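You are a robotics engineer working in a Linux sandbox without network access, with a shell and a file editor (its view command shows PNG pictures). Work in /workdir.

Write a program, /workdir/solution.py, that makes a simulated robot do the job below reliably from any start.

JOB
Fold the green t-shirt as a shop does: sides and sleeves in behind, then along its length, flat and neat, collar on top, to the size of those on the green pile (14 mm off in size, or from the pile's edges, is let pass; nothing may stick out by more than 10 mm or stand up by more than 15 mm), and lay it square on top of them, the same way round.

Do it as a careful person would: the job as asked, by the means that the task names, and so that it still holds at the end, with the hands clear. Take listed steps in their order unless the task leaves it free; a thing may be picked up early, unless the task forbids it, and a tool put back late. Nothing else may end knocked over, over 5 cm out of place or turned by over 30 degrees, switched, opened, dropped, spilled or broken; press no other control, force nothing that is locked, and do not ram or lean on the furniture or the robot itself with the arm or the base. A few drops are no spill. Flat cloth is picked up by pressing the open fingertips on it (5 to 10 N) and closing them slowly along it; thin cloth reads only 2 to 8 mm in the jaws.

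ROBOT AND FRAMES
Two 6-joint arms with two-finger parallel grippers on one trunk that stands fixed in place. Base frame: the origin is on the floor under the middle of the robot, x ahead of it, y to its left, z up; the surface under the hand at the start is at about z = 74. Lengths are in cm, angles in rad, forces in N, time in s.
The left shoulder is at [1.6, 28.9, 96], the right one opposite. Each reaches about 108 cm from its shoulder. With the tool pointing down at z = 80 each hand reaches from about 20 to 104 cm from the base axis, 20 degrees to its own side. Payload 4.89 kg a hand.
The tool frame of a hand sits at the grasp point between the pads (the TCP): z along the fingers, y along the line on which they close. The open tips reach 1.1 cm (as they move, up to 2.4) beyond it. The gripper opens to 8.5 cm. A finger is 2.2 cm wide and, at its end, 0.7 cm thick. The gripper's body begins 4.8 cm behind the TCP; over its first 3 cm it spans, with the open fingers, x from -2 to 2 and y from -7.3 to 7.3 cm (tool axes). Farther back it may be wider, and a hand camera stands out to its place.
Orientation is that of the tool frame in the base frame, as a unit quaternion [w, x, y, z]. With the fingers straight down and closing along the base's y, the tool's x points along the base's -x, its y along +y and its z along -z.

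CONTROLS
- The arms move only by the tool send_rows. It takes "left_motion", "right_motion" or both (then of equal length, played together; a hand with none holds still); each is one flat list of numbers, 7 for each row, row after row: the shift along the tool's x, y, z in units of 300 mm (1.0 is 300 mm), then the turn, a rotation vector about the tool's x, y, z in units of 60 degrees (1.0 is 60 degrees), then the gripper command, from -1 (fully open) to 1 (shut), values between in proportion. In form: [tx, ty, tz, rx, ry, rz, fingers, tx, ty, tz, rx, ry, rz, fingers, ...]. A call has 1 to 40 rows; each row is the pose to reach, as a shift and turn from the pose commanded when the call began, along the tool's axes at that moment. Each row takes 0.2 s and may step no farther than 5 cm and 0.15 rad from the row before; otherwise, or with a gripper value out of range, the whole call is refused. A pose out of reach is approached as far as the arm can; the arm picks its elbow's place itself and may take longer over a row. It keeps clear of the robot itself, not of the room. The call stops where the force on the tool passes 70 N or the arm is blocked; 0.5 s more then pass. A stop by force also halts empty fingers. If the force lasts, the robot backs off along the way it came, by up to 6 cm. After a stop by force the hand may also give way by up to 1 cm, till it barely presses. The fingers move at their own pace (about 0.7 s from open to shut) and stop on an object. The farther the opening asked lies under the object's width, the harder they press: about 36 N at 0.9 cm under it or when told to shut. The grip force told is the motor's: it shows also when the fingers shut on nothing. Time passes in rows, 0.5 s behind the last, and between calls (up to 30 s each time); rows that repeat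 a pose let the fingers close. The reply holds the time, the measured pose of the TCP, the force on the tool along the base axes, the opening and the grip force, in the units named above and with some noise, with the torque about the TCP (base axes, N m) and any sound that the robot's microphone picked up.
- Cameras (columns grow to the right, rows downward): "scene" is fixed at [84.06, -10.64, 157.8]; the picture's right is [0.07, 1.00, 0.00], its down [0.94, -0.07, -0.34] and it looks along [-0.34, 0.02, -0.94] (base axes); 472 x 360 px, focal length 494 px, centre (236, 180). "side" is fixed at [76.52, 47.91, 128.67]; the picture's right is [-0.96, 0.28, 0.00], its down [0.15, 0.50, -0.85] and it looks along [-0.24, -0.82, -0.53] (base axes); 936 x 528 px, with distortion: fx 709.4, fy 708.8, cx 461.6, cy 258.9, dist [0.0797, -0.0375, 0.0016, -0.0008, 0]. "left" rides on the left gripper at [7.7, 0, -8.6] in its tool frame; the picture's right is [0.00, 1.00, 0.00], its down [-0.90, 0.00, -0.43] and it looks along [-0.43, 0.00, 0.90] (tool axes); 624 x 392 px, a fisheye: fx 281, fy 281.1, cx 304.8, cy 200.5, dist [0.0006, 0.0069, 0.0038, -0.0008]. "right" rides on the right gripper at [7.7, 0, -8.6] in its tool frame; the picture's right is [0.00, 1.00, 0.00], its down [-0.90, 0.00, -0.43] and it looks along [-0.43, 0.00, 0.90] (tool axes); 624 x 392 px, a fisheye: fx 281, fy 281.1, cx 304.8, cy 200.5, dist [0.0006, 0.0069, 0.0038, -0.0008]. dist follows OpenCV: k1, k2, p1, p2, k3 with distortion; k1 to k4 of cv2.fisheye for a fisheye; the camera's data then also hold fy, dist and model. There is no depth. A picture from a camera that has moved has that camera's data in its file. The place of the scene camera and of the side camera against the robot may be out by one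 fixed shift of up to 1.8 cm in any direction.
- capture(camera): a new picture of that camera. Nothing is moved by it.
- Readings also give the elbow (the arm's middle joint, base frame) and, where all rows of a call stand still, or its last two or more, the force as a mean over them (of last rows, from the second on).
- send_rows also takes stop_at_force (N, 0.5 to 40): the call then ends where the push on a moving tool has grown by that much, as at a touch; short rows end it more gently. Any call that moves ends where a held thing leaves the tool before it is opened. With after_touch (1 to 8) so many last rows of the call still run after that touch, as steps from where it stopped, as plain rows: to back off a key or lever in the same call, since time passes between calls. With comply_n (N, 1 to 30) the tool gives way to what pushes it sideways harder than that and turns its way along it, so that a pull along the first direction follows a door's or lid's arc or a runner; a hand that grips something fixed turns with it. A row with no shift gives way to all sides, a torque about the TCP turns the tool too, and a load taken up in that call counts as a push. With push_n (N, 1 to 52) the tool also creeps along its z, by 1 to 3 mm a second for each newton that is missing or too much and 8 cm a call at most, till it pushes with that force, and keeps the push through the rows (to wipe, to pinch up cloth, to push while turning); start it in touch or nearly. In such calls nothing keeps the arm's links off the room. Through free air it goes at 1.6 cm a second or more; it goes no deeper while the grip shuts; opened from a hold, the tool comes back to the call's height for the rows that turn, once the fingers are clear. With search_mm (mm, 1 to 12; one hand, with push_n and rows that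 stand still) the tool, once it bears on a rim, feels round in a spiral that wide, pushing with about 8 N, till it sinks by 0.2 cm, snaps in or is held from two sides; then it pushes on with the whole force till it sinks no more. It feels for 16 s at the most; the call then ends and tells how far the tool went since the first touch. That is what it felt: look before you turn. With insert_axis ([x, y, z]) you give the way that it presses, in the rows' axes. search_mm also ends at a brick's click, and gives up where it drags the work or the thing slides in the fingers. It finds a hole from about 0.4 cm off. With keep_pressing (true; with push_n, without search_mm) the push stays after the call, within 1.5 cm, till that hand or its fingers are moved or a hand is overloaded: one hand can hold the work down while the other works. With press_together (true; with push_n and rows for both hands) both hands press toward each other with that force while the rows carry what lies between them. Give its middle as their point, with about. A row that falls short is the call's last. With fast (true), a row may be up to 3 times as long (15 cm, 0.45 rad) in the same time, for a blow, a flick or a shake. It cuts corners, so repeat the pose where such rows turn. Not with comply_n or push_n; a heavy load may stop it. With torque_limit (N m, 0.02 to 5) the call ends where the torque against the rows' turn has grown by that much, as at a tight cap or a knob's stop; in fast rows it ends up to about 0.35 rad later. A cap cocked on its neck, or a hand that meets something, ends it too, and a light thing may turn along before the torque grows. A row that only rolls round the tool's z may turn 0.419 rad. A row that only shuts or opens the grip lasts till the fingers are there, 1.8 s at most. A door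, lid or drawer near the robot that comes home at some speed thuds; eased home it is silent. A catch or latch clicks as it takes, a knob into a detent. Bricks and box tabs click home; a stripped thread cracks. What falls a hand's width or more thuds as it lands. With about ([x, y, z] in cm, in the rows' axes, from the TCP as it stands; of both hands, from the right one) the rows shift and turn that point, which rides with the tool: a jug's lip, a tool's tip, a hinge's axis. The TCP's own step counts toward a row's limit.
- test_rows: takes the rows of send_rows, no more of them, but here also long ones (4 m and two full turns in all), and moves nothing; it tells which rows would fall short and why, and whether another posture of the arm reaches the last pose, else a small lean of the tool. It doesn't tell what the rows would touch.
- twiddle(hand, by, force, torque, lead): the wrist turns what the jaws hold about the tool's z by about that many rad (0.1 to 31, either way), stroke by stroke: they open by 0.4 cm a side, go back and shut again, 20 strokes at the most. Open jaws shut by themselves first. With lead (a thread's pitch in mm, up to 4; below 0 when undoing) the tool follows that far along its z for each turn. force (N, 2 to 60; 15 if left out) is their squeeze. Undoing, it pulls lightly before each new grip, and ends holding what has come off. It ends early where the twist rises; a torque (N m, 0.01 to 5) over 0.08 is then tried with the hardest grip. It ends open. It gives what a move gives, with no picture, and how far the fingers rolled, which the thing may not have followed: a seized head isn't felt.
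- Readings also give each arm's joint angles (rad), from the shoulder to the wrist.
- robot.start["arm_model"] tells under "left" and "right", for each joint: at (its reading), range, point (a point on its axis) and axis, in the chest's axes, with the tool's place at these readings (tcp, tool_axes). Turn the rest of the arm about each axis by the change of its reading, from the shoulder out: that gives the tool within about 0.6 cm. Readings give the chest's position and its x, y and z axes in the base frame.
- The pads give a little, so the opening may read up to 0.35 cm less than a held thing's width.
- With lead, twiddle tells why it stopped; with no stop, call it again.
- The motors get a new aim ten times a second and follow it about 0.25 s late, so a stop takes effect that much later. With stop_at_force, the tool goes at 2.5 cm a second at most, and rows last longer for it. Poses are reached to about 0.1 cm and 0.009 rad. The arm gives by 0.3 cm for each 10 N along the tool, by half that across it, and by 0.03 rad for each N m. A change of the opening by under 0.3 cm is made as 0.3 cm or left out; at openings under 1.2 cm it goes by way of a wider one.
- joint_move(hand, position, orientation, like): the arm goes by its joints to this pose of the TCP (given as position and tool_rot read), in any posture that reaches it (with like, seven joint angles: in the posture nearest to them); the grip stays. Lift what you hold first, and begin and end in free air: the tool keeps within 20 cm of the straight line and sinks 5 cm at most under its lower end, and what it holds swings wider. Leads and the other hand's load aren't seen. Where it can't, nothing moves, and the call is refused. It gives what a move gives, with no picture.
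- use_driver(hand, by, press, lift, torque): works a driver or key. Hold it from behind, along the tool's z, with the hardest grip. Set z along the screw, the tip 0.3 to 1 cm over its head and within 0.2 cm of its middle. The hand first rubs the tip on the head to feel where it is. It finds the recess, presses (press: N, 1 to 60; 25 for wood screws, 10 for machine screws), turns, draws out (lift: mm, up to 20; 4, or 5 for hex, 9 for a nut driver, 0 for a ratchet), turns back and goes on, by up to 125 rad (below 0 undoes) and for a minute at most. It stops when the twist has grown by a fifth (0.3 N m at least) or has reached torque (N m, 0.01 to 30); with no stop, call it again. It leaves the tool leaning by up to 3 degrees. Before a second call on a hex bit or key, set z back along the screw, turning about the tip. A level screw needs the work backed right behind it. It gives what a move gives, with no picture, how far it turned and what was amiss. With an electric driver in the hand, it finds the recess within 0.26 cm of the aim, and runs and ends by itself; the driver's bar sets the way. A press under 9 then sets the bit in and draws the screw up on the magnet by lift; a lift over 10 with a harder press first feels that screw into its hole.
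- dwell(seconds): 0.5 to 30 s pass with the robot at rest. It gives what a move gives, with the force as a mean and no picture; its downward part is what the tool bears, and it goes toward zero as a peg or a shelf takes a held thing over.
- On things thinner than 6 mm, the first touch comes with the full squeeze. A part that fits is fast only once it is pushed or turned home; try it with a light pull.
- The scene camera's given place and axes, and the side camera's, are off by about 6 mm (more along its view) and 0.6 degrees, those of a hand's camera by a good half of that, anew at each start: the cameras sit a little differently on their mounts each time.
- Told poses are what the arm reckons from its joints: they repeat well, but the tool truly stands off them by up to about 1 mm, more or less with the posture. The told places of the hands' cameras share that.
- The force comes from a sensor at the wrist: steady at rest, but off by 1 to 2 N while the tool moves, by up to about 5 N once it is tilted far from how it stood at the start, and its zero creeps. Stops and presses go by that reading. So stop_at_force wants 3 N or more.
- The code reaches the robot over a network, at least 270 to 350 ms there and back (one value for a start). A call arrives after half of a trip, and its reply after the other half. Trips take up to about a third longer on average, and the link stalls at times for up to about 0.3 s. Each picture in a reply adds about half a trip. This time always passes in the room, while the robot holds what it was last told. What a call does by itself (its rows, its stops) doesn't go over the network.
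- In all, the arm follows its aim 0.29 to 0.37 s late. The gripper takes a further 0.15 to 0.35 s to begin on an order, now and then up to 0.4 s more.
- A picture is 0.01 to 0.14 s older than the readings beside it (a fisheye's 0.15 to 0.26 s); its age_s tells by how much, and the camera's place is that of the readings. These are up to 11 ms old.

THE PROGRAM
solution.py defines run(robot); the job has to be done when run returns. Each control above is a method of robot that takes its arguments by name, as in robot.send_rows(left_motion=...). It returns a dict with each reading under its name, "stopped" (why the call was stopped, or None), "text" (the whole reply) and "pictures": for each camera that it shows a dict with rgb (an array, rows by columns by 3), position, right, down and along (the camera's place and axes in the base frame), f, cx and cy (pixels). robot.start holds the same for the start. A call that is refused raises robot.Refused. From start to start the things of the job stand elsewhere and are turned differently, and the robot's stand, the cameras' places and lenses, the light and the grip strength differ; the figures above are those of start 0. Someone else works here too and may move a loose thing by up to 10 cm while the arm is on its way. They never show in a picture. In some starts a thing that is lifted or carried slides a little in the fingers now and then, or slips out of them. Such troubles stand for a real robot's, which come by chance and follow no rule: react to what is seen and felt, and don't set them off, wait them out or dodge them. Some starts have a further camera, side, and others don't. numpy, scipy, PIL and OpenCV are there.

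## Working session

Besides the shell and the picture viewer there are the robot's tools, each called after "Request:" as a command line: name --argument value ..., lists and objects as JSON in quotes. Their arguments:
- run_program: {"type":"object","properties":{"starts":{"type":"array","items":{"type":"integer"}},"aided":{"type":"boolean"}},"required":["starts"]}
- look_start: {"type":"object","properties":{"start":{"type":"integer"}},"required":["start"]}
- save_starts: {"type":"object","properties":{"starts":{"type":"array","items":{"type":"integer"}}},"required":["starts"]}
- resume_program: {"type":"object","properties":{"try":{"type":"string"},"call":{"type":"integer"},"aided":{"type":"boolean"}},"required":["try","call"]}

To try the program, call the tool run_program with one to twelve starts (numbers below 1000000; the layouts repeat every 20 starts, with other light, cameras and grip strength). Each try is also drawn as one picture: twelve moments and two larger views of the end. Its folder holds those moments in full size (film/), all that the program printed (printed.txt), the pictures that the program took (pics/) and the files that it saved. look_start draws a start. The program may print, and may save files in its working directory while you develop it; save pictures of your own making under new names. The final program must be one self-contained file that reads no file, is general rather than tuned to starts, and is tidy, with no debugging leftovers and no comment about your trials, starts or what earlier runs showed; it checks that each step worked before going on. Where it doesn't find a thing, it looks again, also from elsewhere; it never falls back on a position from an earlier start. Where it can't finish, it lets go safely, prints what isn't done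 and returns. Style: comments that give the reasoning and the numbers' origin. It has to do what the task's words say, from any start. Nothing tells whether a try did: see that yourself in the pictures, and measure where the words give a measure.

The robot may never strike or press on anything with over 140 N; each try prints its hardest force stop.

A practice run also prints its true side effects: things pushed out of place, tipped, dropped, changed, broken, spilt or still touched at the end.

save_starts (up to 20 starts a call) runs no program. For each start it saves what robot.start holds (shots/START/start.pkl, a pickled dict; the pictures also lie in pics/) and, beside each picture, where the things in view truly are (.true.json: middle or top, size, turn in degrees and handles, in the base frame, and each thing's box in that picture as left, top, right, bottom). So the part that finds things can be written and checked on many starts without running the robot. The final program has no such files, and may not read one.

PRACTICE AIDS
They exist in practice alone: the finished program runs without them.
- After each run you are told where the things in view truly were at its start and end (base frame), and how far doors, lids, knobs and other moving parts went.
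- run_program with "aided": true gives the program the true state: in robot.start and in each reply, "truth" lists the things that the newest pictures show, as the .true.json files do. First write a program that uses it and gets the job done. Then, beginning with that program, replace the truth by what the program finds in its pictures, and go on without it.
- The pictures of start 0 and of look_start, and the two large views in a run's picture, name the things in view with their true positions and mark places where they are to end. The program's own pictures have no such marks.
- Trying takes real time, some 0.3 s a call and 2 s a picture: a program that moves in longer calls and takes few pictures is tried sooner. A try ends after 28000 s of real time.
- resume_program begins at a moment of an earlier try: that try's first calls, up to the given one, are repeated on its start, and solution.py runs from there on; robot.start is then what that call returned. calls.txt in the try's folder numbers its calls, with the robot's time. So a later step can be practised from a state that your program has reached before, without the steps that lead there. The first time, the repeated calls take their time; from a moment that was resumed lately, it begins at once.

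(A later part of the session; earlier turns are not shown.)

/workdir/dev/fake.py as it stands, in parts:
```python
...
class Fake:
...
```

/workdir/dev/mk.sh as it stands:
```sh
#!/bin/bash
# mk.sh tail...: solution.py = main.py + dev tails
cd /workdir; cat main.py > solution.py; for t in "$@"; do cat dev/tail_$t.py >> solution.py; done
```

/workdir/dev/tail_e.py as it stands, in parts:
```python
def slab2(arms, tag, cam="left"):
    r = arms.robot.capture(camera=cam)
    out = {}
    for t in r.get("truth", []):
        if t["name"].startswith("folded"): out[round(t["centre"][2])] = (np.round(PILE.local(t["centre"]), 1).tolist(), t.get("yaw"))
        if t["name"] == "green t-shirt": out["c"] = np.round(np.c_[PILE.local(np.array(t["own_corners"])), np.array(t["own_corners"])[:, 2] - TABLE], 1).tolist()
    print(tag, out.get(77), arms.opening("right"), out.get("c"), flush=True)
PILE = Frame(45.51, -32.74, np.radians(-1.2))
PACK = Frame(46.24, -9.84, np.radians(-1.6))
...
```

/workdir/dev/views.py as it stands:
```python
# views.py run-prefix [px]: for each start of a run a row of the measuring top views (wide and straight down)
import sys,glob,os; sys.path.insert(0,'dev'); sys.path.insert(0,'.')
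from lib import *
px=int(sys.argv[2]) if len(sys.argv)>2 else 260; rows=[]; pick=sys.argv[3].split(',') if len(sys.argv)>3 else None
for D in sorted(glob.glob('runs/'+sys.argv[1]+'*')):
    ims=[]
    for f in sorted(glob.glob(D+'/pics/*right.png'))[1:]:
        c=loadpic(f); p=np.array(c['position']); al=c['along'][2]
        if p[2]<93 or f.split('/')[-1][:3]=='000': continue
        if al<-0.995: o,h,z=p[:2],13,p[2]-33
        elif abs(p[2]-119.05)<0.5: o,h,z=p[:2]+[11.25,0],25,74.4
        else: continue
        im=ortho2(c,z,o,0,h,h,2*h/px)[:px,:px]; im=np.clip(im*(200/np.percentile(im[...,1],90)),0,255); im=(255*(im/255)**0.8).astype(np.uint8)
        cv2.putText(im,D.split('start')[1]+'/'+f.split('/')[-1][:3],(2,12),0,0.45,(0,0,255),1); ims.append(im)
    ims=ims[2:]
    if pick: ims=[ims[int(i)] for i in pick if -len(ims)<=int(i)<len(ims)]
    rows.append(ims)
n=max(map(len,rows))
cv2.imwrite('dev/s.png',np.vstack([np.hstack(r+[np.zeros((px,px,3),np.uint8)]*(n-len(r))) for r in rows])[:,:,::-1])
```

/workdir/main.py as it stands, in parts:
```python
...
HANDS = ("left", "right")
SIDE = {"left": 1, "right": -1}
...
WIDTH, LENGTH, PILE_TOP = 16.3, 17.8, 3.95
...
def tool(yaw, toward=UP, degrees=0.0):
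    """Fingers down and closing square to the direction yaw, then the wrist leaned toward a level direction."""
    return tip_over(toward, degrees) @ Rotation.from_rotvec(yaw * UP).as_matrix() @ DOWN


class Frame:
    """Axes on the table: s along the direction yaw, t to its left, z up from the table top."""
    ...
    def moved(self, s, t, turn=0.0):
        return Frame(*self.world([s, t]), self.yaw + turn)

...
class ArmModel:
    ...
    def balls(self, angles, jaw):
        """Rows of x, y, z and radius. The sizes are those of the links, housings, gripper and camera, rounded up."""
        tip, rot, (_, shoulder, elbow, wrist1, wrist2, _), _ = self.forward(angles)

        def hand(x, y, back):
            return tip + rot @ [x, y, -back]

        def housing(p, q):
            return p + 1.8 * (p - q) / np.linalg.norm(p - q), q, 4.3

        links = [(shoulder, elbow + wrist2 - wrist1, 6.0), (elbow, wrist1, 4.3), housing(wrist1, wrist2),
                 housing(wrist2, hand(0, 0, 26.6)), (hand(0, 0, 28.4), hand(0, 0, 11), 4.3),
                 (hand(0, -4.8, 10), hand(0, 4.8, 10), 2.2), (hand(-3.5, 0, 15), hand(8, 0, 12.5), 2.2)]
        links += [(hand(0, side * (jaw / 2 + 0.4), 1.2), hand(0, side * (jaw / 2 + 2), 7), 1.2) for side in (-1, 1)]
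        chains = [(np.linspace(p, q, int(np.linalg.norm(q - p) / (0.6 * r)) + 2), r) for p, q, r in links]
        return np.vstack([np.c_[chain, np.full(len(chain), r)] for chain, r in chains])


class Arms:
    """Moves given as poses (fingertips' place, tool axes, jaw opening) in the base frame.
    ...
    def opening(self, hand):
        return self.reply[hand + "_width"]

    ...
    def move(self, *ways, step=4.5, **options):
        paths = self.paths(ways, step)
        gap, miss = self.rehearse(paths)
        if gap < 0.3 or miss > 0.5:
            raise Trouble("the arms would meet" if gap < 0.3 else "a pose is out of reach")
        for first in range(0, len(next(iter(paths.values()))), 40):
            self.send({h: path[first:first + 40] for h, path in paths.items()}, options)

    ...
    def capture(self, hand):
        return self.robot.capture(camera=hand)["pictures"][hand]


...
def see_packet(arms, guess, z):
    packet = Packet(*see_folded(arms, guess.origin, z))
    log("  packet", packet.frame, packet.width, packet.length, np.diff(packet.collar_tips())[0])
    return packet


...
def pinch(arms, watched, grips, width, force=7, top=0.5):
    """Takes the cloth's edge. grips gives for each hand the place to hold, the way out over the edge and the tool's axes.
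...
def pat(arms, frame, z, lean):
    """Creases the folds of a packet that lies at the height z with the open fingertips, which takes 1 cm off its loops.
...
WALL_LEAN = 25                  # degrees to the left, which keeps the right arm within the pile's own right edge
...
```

View /workdir/dev/s.png

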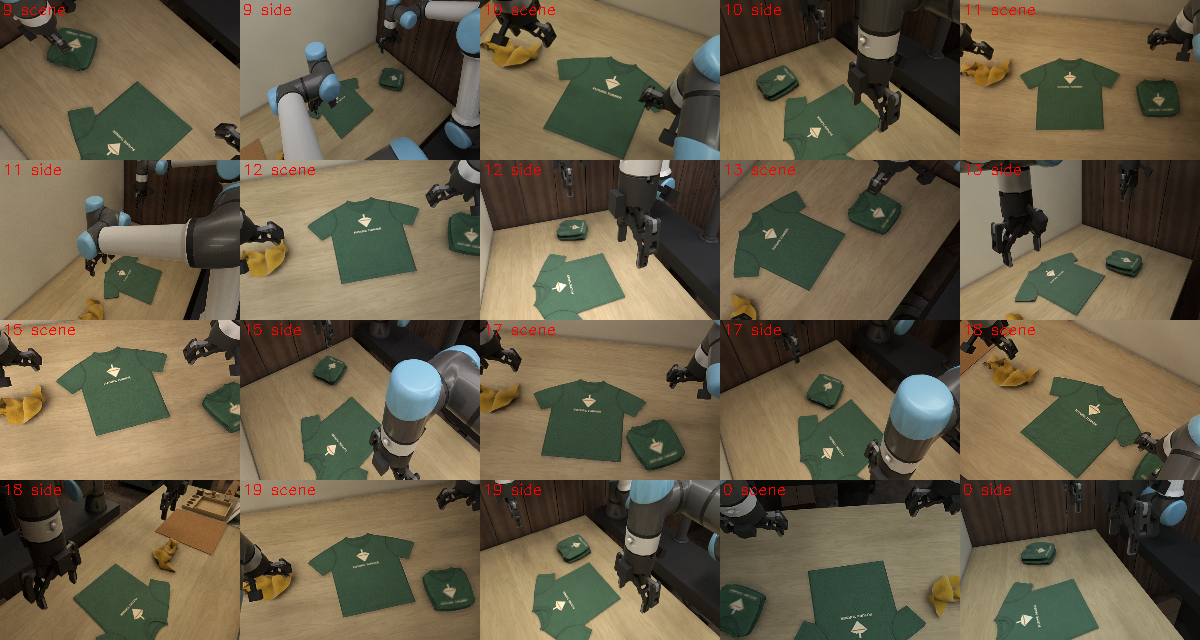

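```bash
cd /workdir && python3 - <<'EOF'
s=open('main.py').read()
s=s.replace("(hand(0, -4.8, 10), hand(0, 4.8, 10), 2.2)","(hand(0, -4.2 - jaw / 8, 10), hand(0, 4.2 + jaw / 8, 10), 2.2)")
open('main.py','w').write(s)
s=open('dev/tail_e.py').read()
s=s[:s.index("PACK = ")]+'''PACK = Frame(64.82, 0.70, np.radians(-1.5))
def shots(arms, tag):
    arms.robot.capture(camera="side"); slab2(arms, tag, "scene")
def run(robot):
    arms = Arms(robot)
    arms.camera_error["right"] = np.r_[-0.11, -0.02, 0.49, np.radians([-0.07, -0.52, -0.28])]
    hold = 15.26 / 2 - 2.9
    def at(frame, t, z, lean, jaw=0.0):
        return frame(0.35, t, z), tool(frame.yaw, frame.across, lean), jaw
    def both(frame, r, l):
        return {"right": at(frame, *r), "left": at(frame, *l)}
    pinch(arms, [], {h: (PACK(0.35, SIDE[h] * hold), SIDE[h] * PACK.across, tool(PACK.yaw, PACK.across, 12 * SIDE[h])) for h in HANDS}, 4.2, force=6, top=0.7)
    print(arms.opening("left")); shots(arms, "pinched")
    arms.move(both(PACK, (-4.6, 5, -10), (4.4, 2.5, 25)), both(PACK, (-3, 13.5, 5), (4.4, 8.3, 48)), step=1.5)
    print(arms.opening("left")); shots(arms, "lifted")
    arms.move(both(PILE.moved(0, 12), (-3, 13.5, 5), (4.4, 8.3, 48)), step=2.5)
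    shots(arms, "beside")
    arms.move(both(PILE.moved(0, 4), (-3, 13, 10), (4.4, 7.8, 50)), both(PILE.moved(0, 1.5), (-2.8, 11.2, 14), (4.4, 5.8, 52)), step=1.5)
    shots(arms, "over")
    arms.move({"left": at(PILE, 6.2, 6.2, 52, 2.2), "rows": 2}, {"left": at(PILE, 6.2, 6.2, 52, 2.2), "rows": 2}, {"left": at(PILE, 9.5, 8, 48, 2.2)}, {"left": at(PILE, 20, 18, 30, 2.2)}, step=2.5)
    shots(arms, "left off")
    end = -hold - 0.35
    arms.move({"right": at(PILE, -3.3, 9.5, 25)}, {"right": at(PILE, end + 0.4, PILE_TOP + 3, 28)}, {"right": at(PILE, end, PILE_TOP + 1.2, 28)}, step=1)
    arms.move({"right": at(PILE, end - 1, PILE_TOP + 2, 28, 4), "rows": 4}, {"right": at(PILE, end - 1, PILE_TOP + 2, 28, 4), "rows": 2},
              {"right": at(PILE, end - 1.3, PILE_TOP + 6, 28, 4)}, {"right": at(PILE, end + 2, PILE_TOP + 14, 28, 4)}, step=2.5)
    shots(arms, "end")
    see_packet(arms, PILE, PILE_TOP + 1.3)
    pat(arms, PILE, PILE_TOP, WALL_LEAN)
    see_packet(arms, PILE, PILE_TOP + 1.1)
'''
open('dev/tail_e.py','w').write(s)
EOF
dev/mk.sh truth x e; cat > dev/t10.py <<'EOF'
import sys; sys.path.insert(0,'dev'); sys.argv=sys.argv[:1]
import fake, solution as M
r=fake.Fake(19); r.shirt=(M.PACK,fake.PK,1.5,(-2.8,0))
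cap=r.capture
r.capture=lambda camera: cap(camera) if camera in M.HANDS else {}
try: M.run(r)
finally: print(r.worst)
EOF
python3 dev/t10.py 2>&1 | tail -8 | cut -c1-200
```

```text
  File "/workdir/dev/t10.py", line 2, in <module>
    import fake, solution as M
  File "/workdir/dev/fake.py", line 71, in <module>
    hook('lay_down',lambda r,o,fr,z:setattr(r,'shirt',(fr.moved(0.3,-0.3,0.02),PK,1.3+z,(-2.8,0))))
    ~~~~^^^^^^^^^^^^^^^^^^^^^^^^^^^^^^^^^^^^^^^^^^^^^^^^^^^^^^^^^^^^^^^^^^^^^^^^^^^^^^^^^^^^^^^^^^^
  File "/workdir/dev/fake.py", line 61, in hook
    f=getattr(M,name)
AttributeError: module 'solution' has no attribute 'lay_down'. Did you mean: 'look_down'?
```

```bash
cd /workdir && sed -i 's/^    f=getattr(M,name)$/    f=getattr(M,name,None)\n    if not f: return/' dev/fake.py && python3 dev/t10.py 2>&1 | tail -8 | cut -c1-200
```

```text
lifted None 0.75 None
beside None 0.75 None
over None 0.75 None
left off None 0.75 None
end None 4.0 None
  packet (45.14, -32.88, -1.7 deg) 14.59 15.72 0.08
  packet (45.18, -32.86, -1.7 deg) 14.64 15.83 0.08
[np.float64(1.3017491433656776), np.float64(6.737964448896079), np.float64(-51.38795787058941), np.float64(0.046450351394804724)]
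```

Request:
resume_program --try "runs/050_start59" --call 94 --aided true

```text
start 59: the program ran to its end; ended at 280 s after 54 calls; force stops 0; side effects: none; picture: runs/058_start59/film.png
truly, at the start (base frame, cm): green t-shirt middle [60.4, -5.7, 74.2], its own corners (two of the hem, then the upper outer ends) [[41.7, 7.2, 74.2], [42.6, -19.7, 74.4], [69.8, -26.3, 74.3], [68.5, 15.5, 74.3]], the middle of its top edge [76.4, -5.2, 74.2], 100% lying open; folded green t-shirt middle [45.4, -32.8, 77.0], turned -91.0 degrees; folded green t-shirt middle [45.1, -32.7, 75.0], turned -94.0 degrees; duster middle [61.2, 33.0, 75.8], its own corners [[58.7, 44.2, 74.5], [60.5, 34.5, 74.1], [70.1, 24.5, 74.8], [55.1, 35.9, 74.3]], 25% lying open
truly, at the end (base frame, cm): green t-shirt middle [44.5, -31.9, 79.0], its own corners (two of the hem, then the upper outer ends) [[51.8, -29.4, 79.0], [52.1, -34.9, 79.0], [46.4, -27.4, 79.5], [47.7, -36.1, 78.9]], the middle of its top edge [53.3, -32.2, 78.3], 28% lying open; folded green t-shirt middle [45.5, -32.8, 77.0], turned -91.0 degrees; folded green t-shirt middle [45.1, -32.7, 75.0], turned -94.0 degrees; duster middle [61.2, 33.0, 75.8], its own corners [[58.7, 44.2, 74.5], [60.5, 34.5, 74.1], [70.1, 24.5, 74.8], [55.1, 35.9, 74.3]], 25% lying open
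0.76
pinched ([-0.1, -0.1], -91.0) 0.72 [[25.3, 36.3, 1.0], [25.6, 31.2, 1.0], [20.0, 38.4, 0.5], [21.0, 30.1, 0.5]]
0.65
lifted ([-0.1, -0.1], -91.0) 0.65 [[25.1, 35.4, 6.9], [25.3, 31.9, 10.7], [19.6, 37.0, 8.2], [20.8, 31.3, 11.9]]
beside ([-0.1, -0.1], -91.0) 0.65 [[6.3, 13.7, 6.8], [6.7, 10.3, 10.5], [1.0, 15.2, 8.2], [2.3, 9.6, 11.8]]
over ([-0.1, -0.1], -91.0) 0.65 [[6.4, 3.1, 5.0], [6.7, -0.5, 8.2], [0.9, 4.8, 5.9], [2.2, -1.1, 9.4]]
left off ([-0.1, -0.1], -91.0) 0.65 [[6.4, 3.2, 5.0], [6.7, -0.4, 8.2], [0.9, 5.2, 5.7], [2.2, -1.1, 9.4]]
end ([-0.1, -0.1], -91.0) 3.99 [[6.4, 2.8, 5.0], [6.8, -2.9, 5.0], [0.9, 4.7, 5.5], [2.4, -4.1, 4.9]]
    top 7.05  packet (45.47, -32.73, 1.1 deg) 15.02 17.57 0.37
    top 6.45  packet (45.29, -32.29, -0.3 deg) 15.7 17.83 0.05
```

```bash
cd /workdir && cat dev/zs.py; ls runs/058_start59/pics | grep png | tr '\n' ' '
```

```text
import sys,glob; sys.path.insert(0,'dev')
from lib import *
# zs.py cols size half regex x,y,z [x,y,z ...] : upright virtual views of the last run's pictures that match (points are used in turn, the last one repeats)
import re,os
cols=int(sys.argv[1]); S=int(sys.argv[2]); half=float(sys.argv[3])
R=sorted(glob.glob('runs/'+os.environ.get('R','')+'*'))[-1]
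fs=[f for f in sorted(glob.glob(R+'/pics/*.png')) if re.search(sys.argv[4],os.path.basename(f))]
pts=sys.argv[5:]; ims=[]
for i,f in enumerate(fs):
    P=np.array(list(map(float,pts[min(i,len(pts)-1)].split(','))))
    c=loadpic(f); d=P-np.array(c['position']); d/=np.linalg.norm(d)
    up=UP if abs(d[2])<0.93 else u2(0)
    r_=np.cross(d,up); r_/=np.linalg.norm(r_); dn=np.cross(d,r_)
    g=np.linspace(-half,half,S); V,U=np.meshgrid(g,g,indexing='ij')
    uv=project(c,P+U[...,None]*r_+V[...,None]*dn).astype(np.float32)
    im=cv2.remap(c['rgb'],uv[...,0],uv[...,1],cv2.INTER_CUBIC)
    im=(255*(im/255)**0.6).astype(np.uint8); cv2.putText(im,f.split('/')[-1],(4,14),0,0.45,(255,255,0)); ims.append(im)
while len(ims)%cols: ims.append(ims[0]*0)
cv2.imwrite('dev/s.png',np.vstack([np.hstack(ims[i:i+cols]) for i in range(0,len(ims),cols)])[:,:,::-1])
122_right.png 125_left.png 126_right.png 131_side.png 132_scene.png 134_side.png 135_scene.png 137_side.png 138_scene.png 140_side.png 141_scene.png 143_side.png 144_scene.png 147_side.png 148_scene.png 151_right.png 180_right.png 
```

```bash
cd /workdir && R=058 python3 dev/zs.py 4 310 14 '1[34].*(scene|side)' 65,0.7,77 65,0.7,77 65,0.7,82 65,0.7,82 45.5,-22,82 45.5,-22,82 45.5,-31,80 && cp dev/s.png dev/s1.png && python3 dev/fin.py 058 400 1 && python3 -c "
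import cv2,numpy as np
a=cv2.imread('dev/s1.png'); b=cv2.imread('dev/s.png'); c=np.zeros((400,a.shape[1],3),np.uint8); c[:,:400]=b; cv2.imwrite('dev/s.png',np.vstack([a,c]))"
```

```text
59 s -9.1 9.1 t 9.3 -7.4
```

View /workdir/dev/s.png

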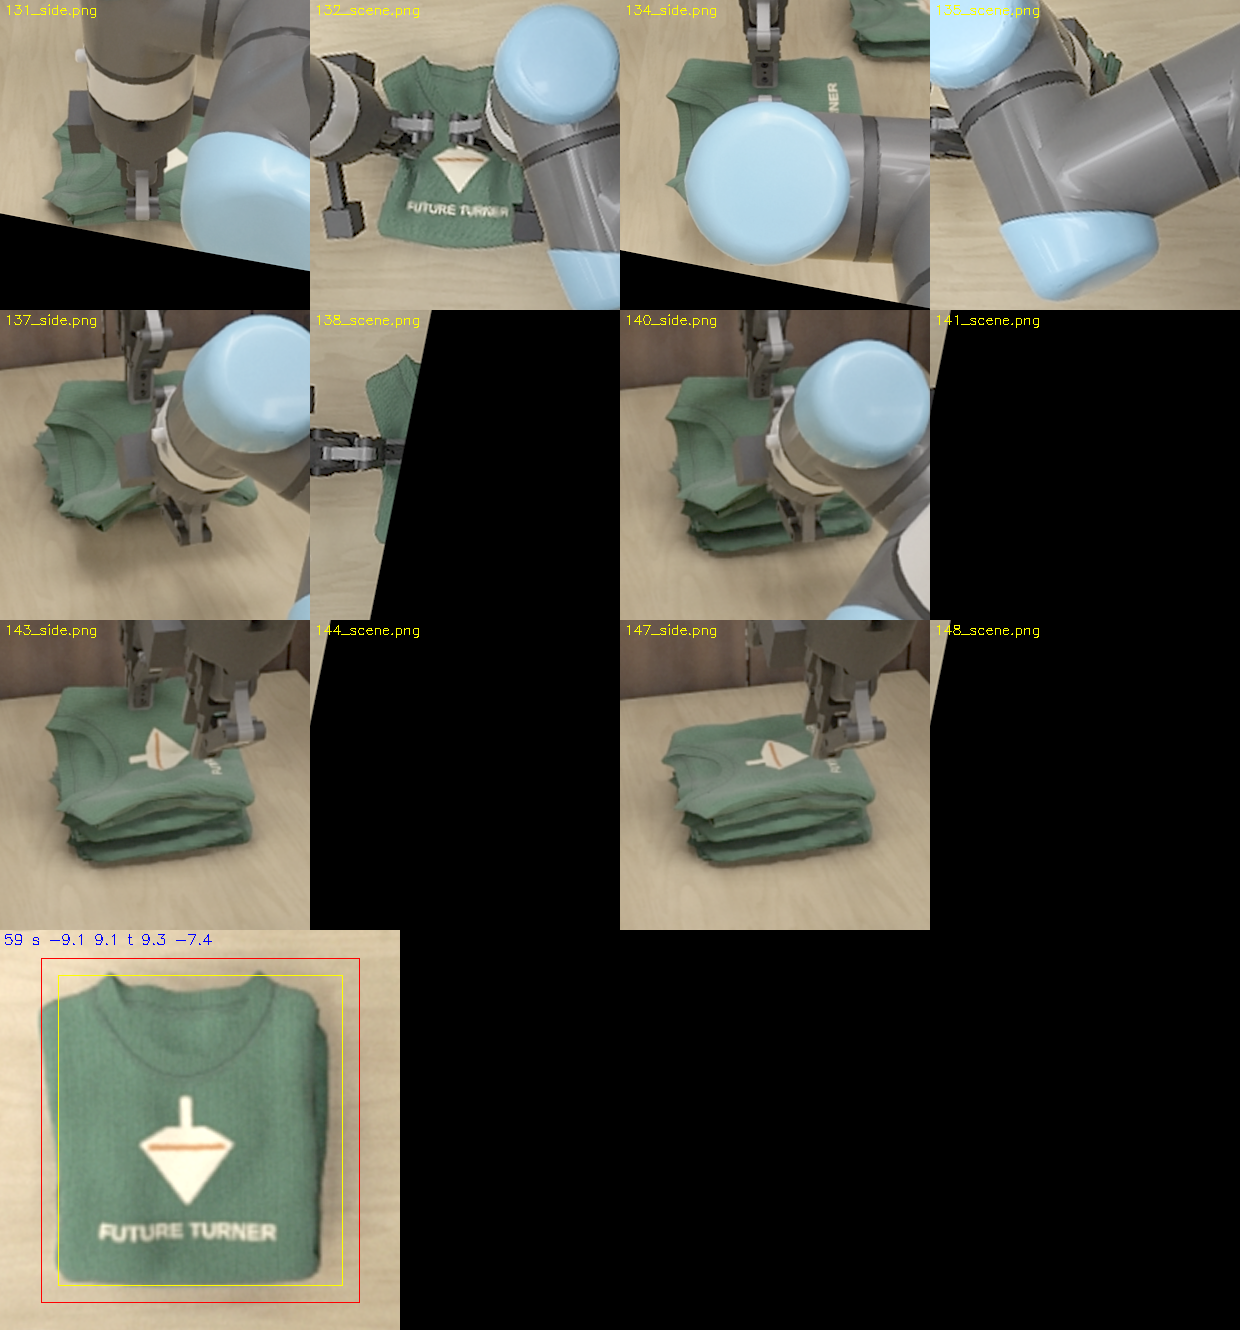

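```bash
cd /workdir && python3 dev/views.py 056_start79 300 3,4,5,6 && grep -n capture runs/056_start79/calls.txt | head -20 | tr '\n' ';' && ls runs/056_start79/pics | grep png | tr '\n' ' '
```

```text
3:3 4.6 s capture;6:6 10.5 s capture;9:9 15.9 s capture;12:12 23.1 s capture;15:15 28.3 s capture;18:18 33.1 s capture;19:19 33.6 s capture;28:28 60.5 s capture;31:31 67.5 s capture;32:32 67.9 s capture;41:41 93.0 s capture;44:44 97.8 s capture;45:45 98.3 s capture;54:54 123.3 s capture;58:58 131.3 s capture;66:66 150.2 s capture;72:72 162.7 s capture;78:78 174.9 s capture;103:103 216.2 s capture;106:106 221.0 s capture;000_left.png 000_right.png 000_scene.png 000_side.png 003_right.png 007_right.png 011_right.png 015_right.png 019_right.png 023_left.png 024_right.png 037_right.png 041_left.png 042_right.png 055_right.png 058_right.png 060_left.png 072_right.png 077_right.png 087_right.png 094_right.png 101_right.png 130_right.png 133_right.png 137_right.png 142_right.png 145_right.png 147_right.png 151_right.png 158_right.png 186_right.png 
```

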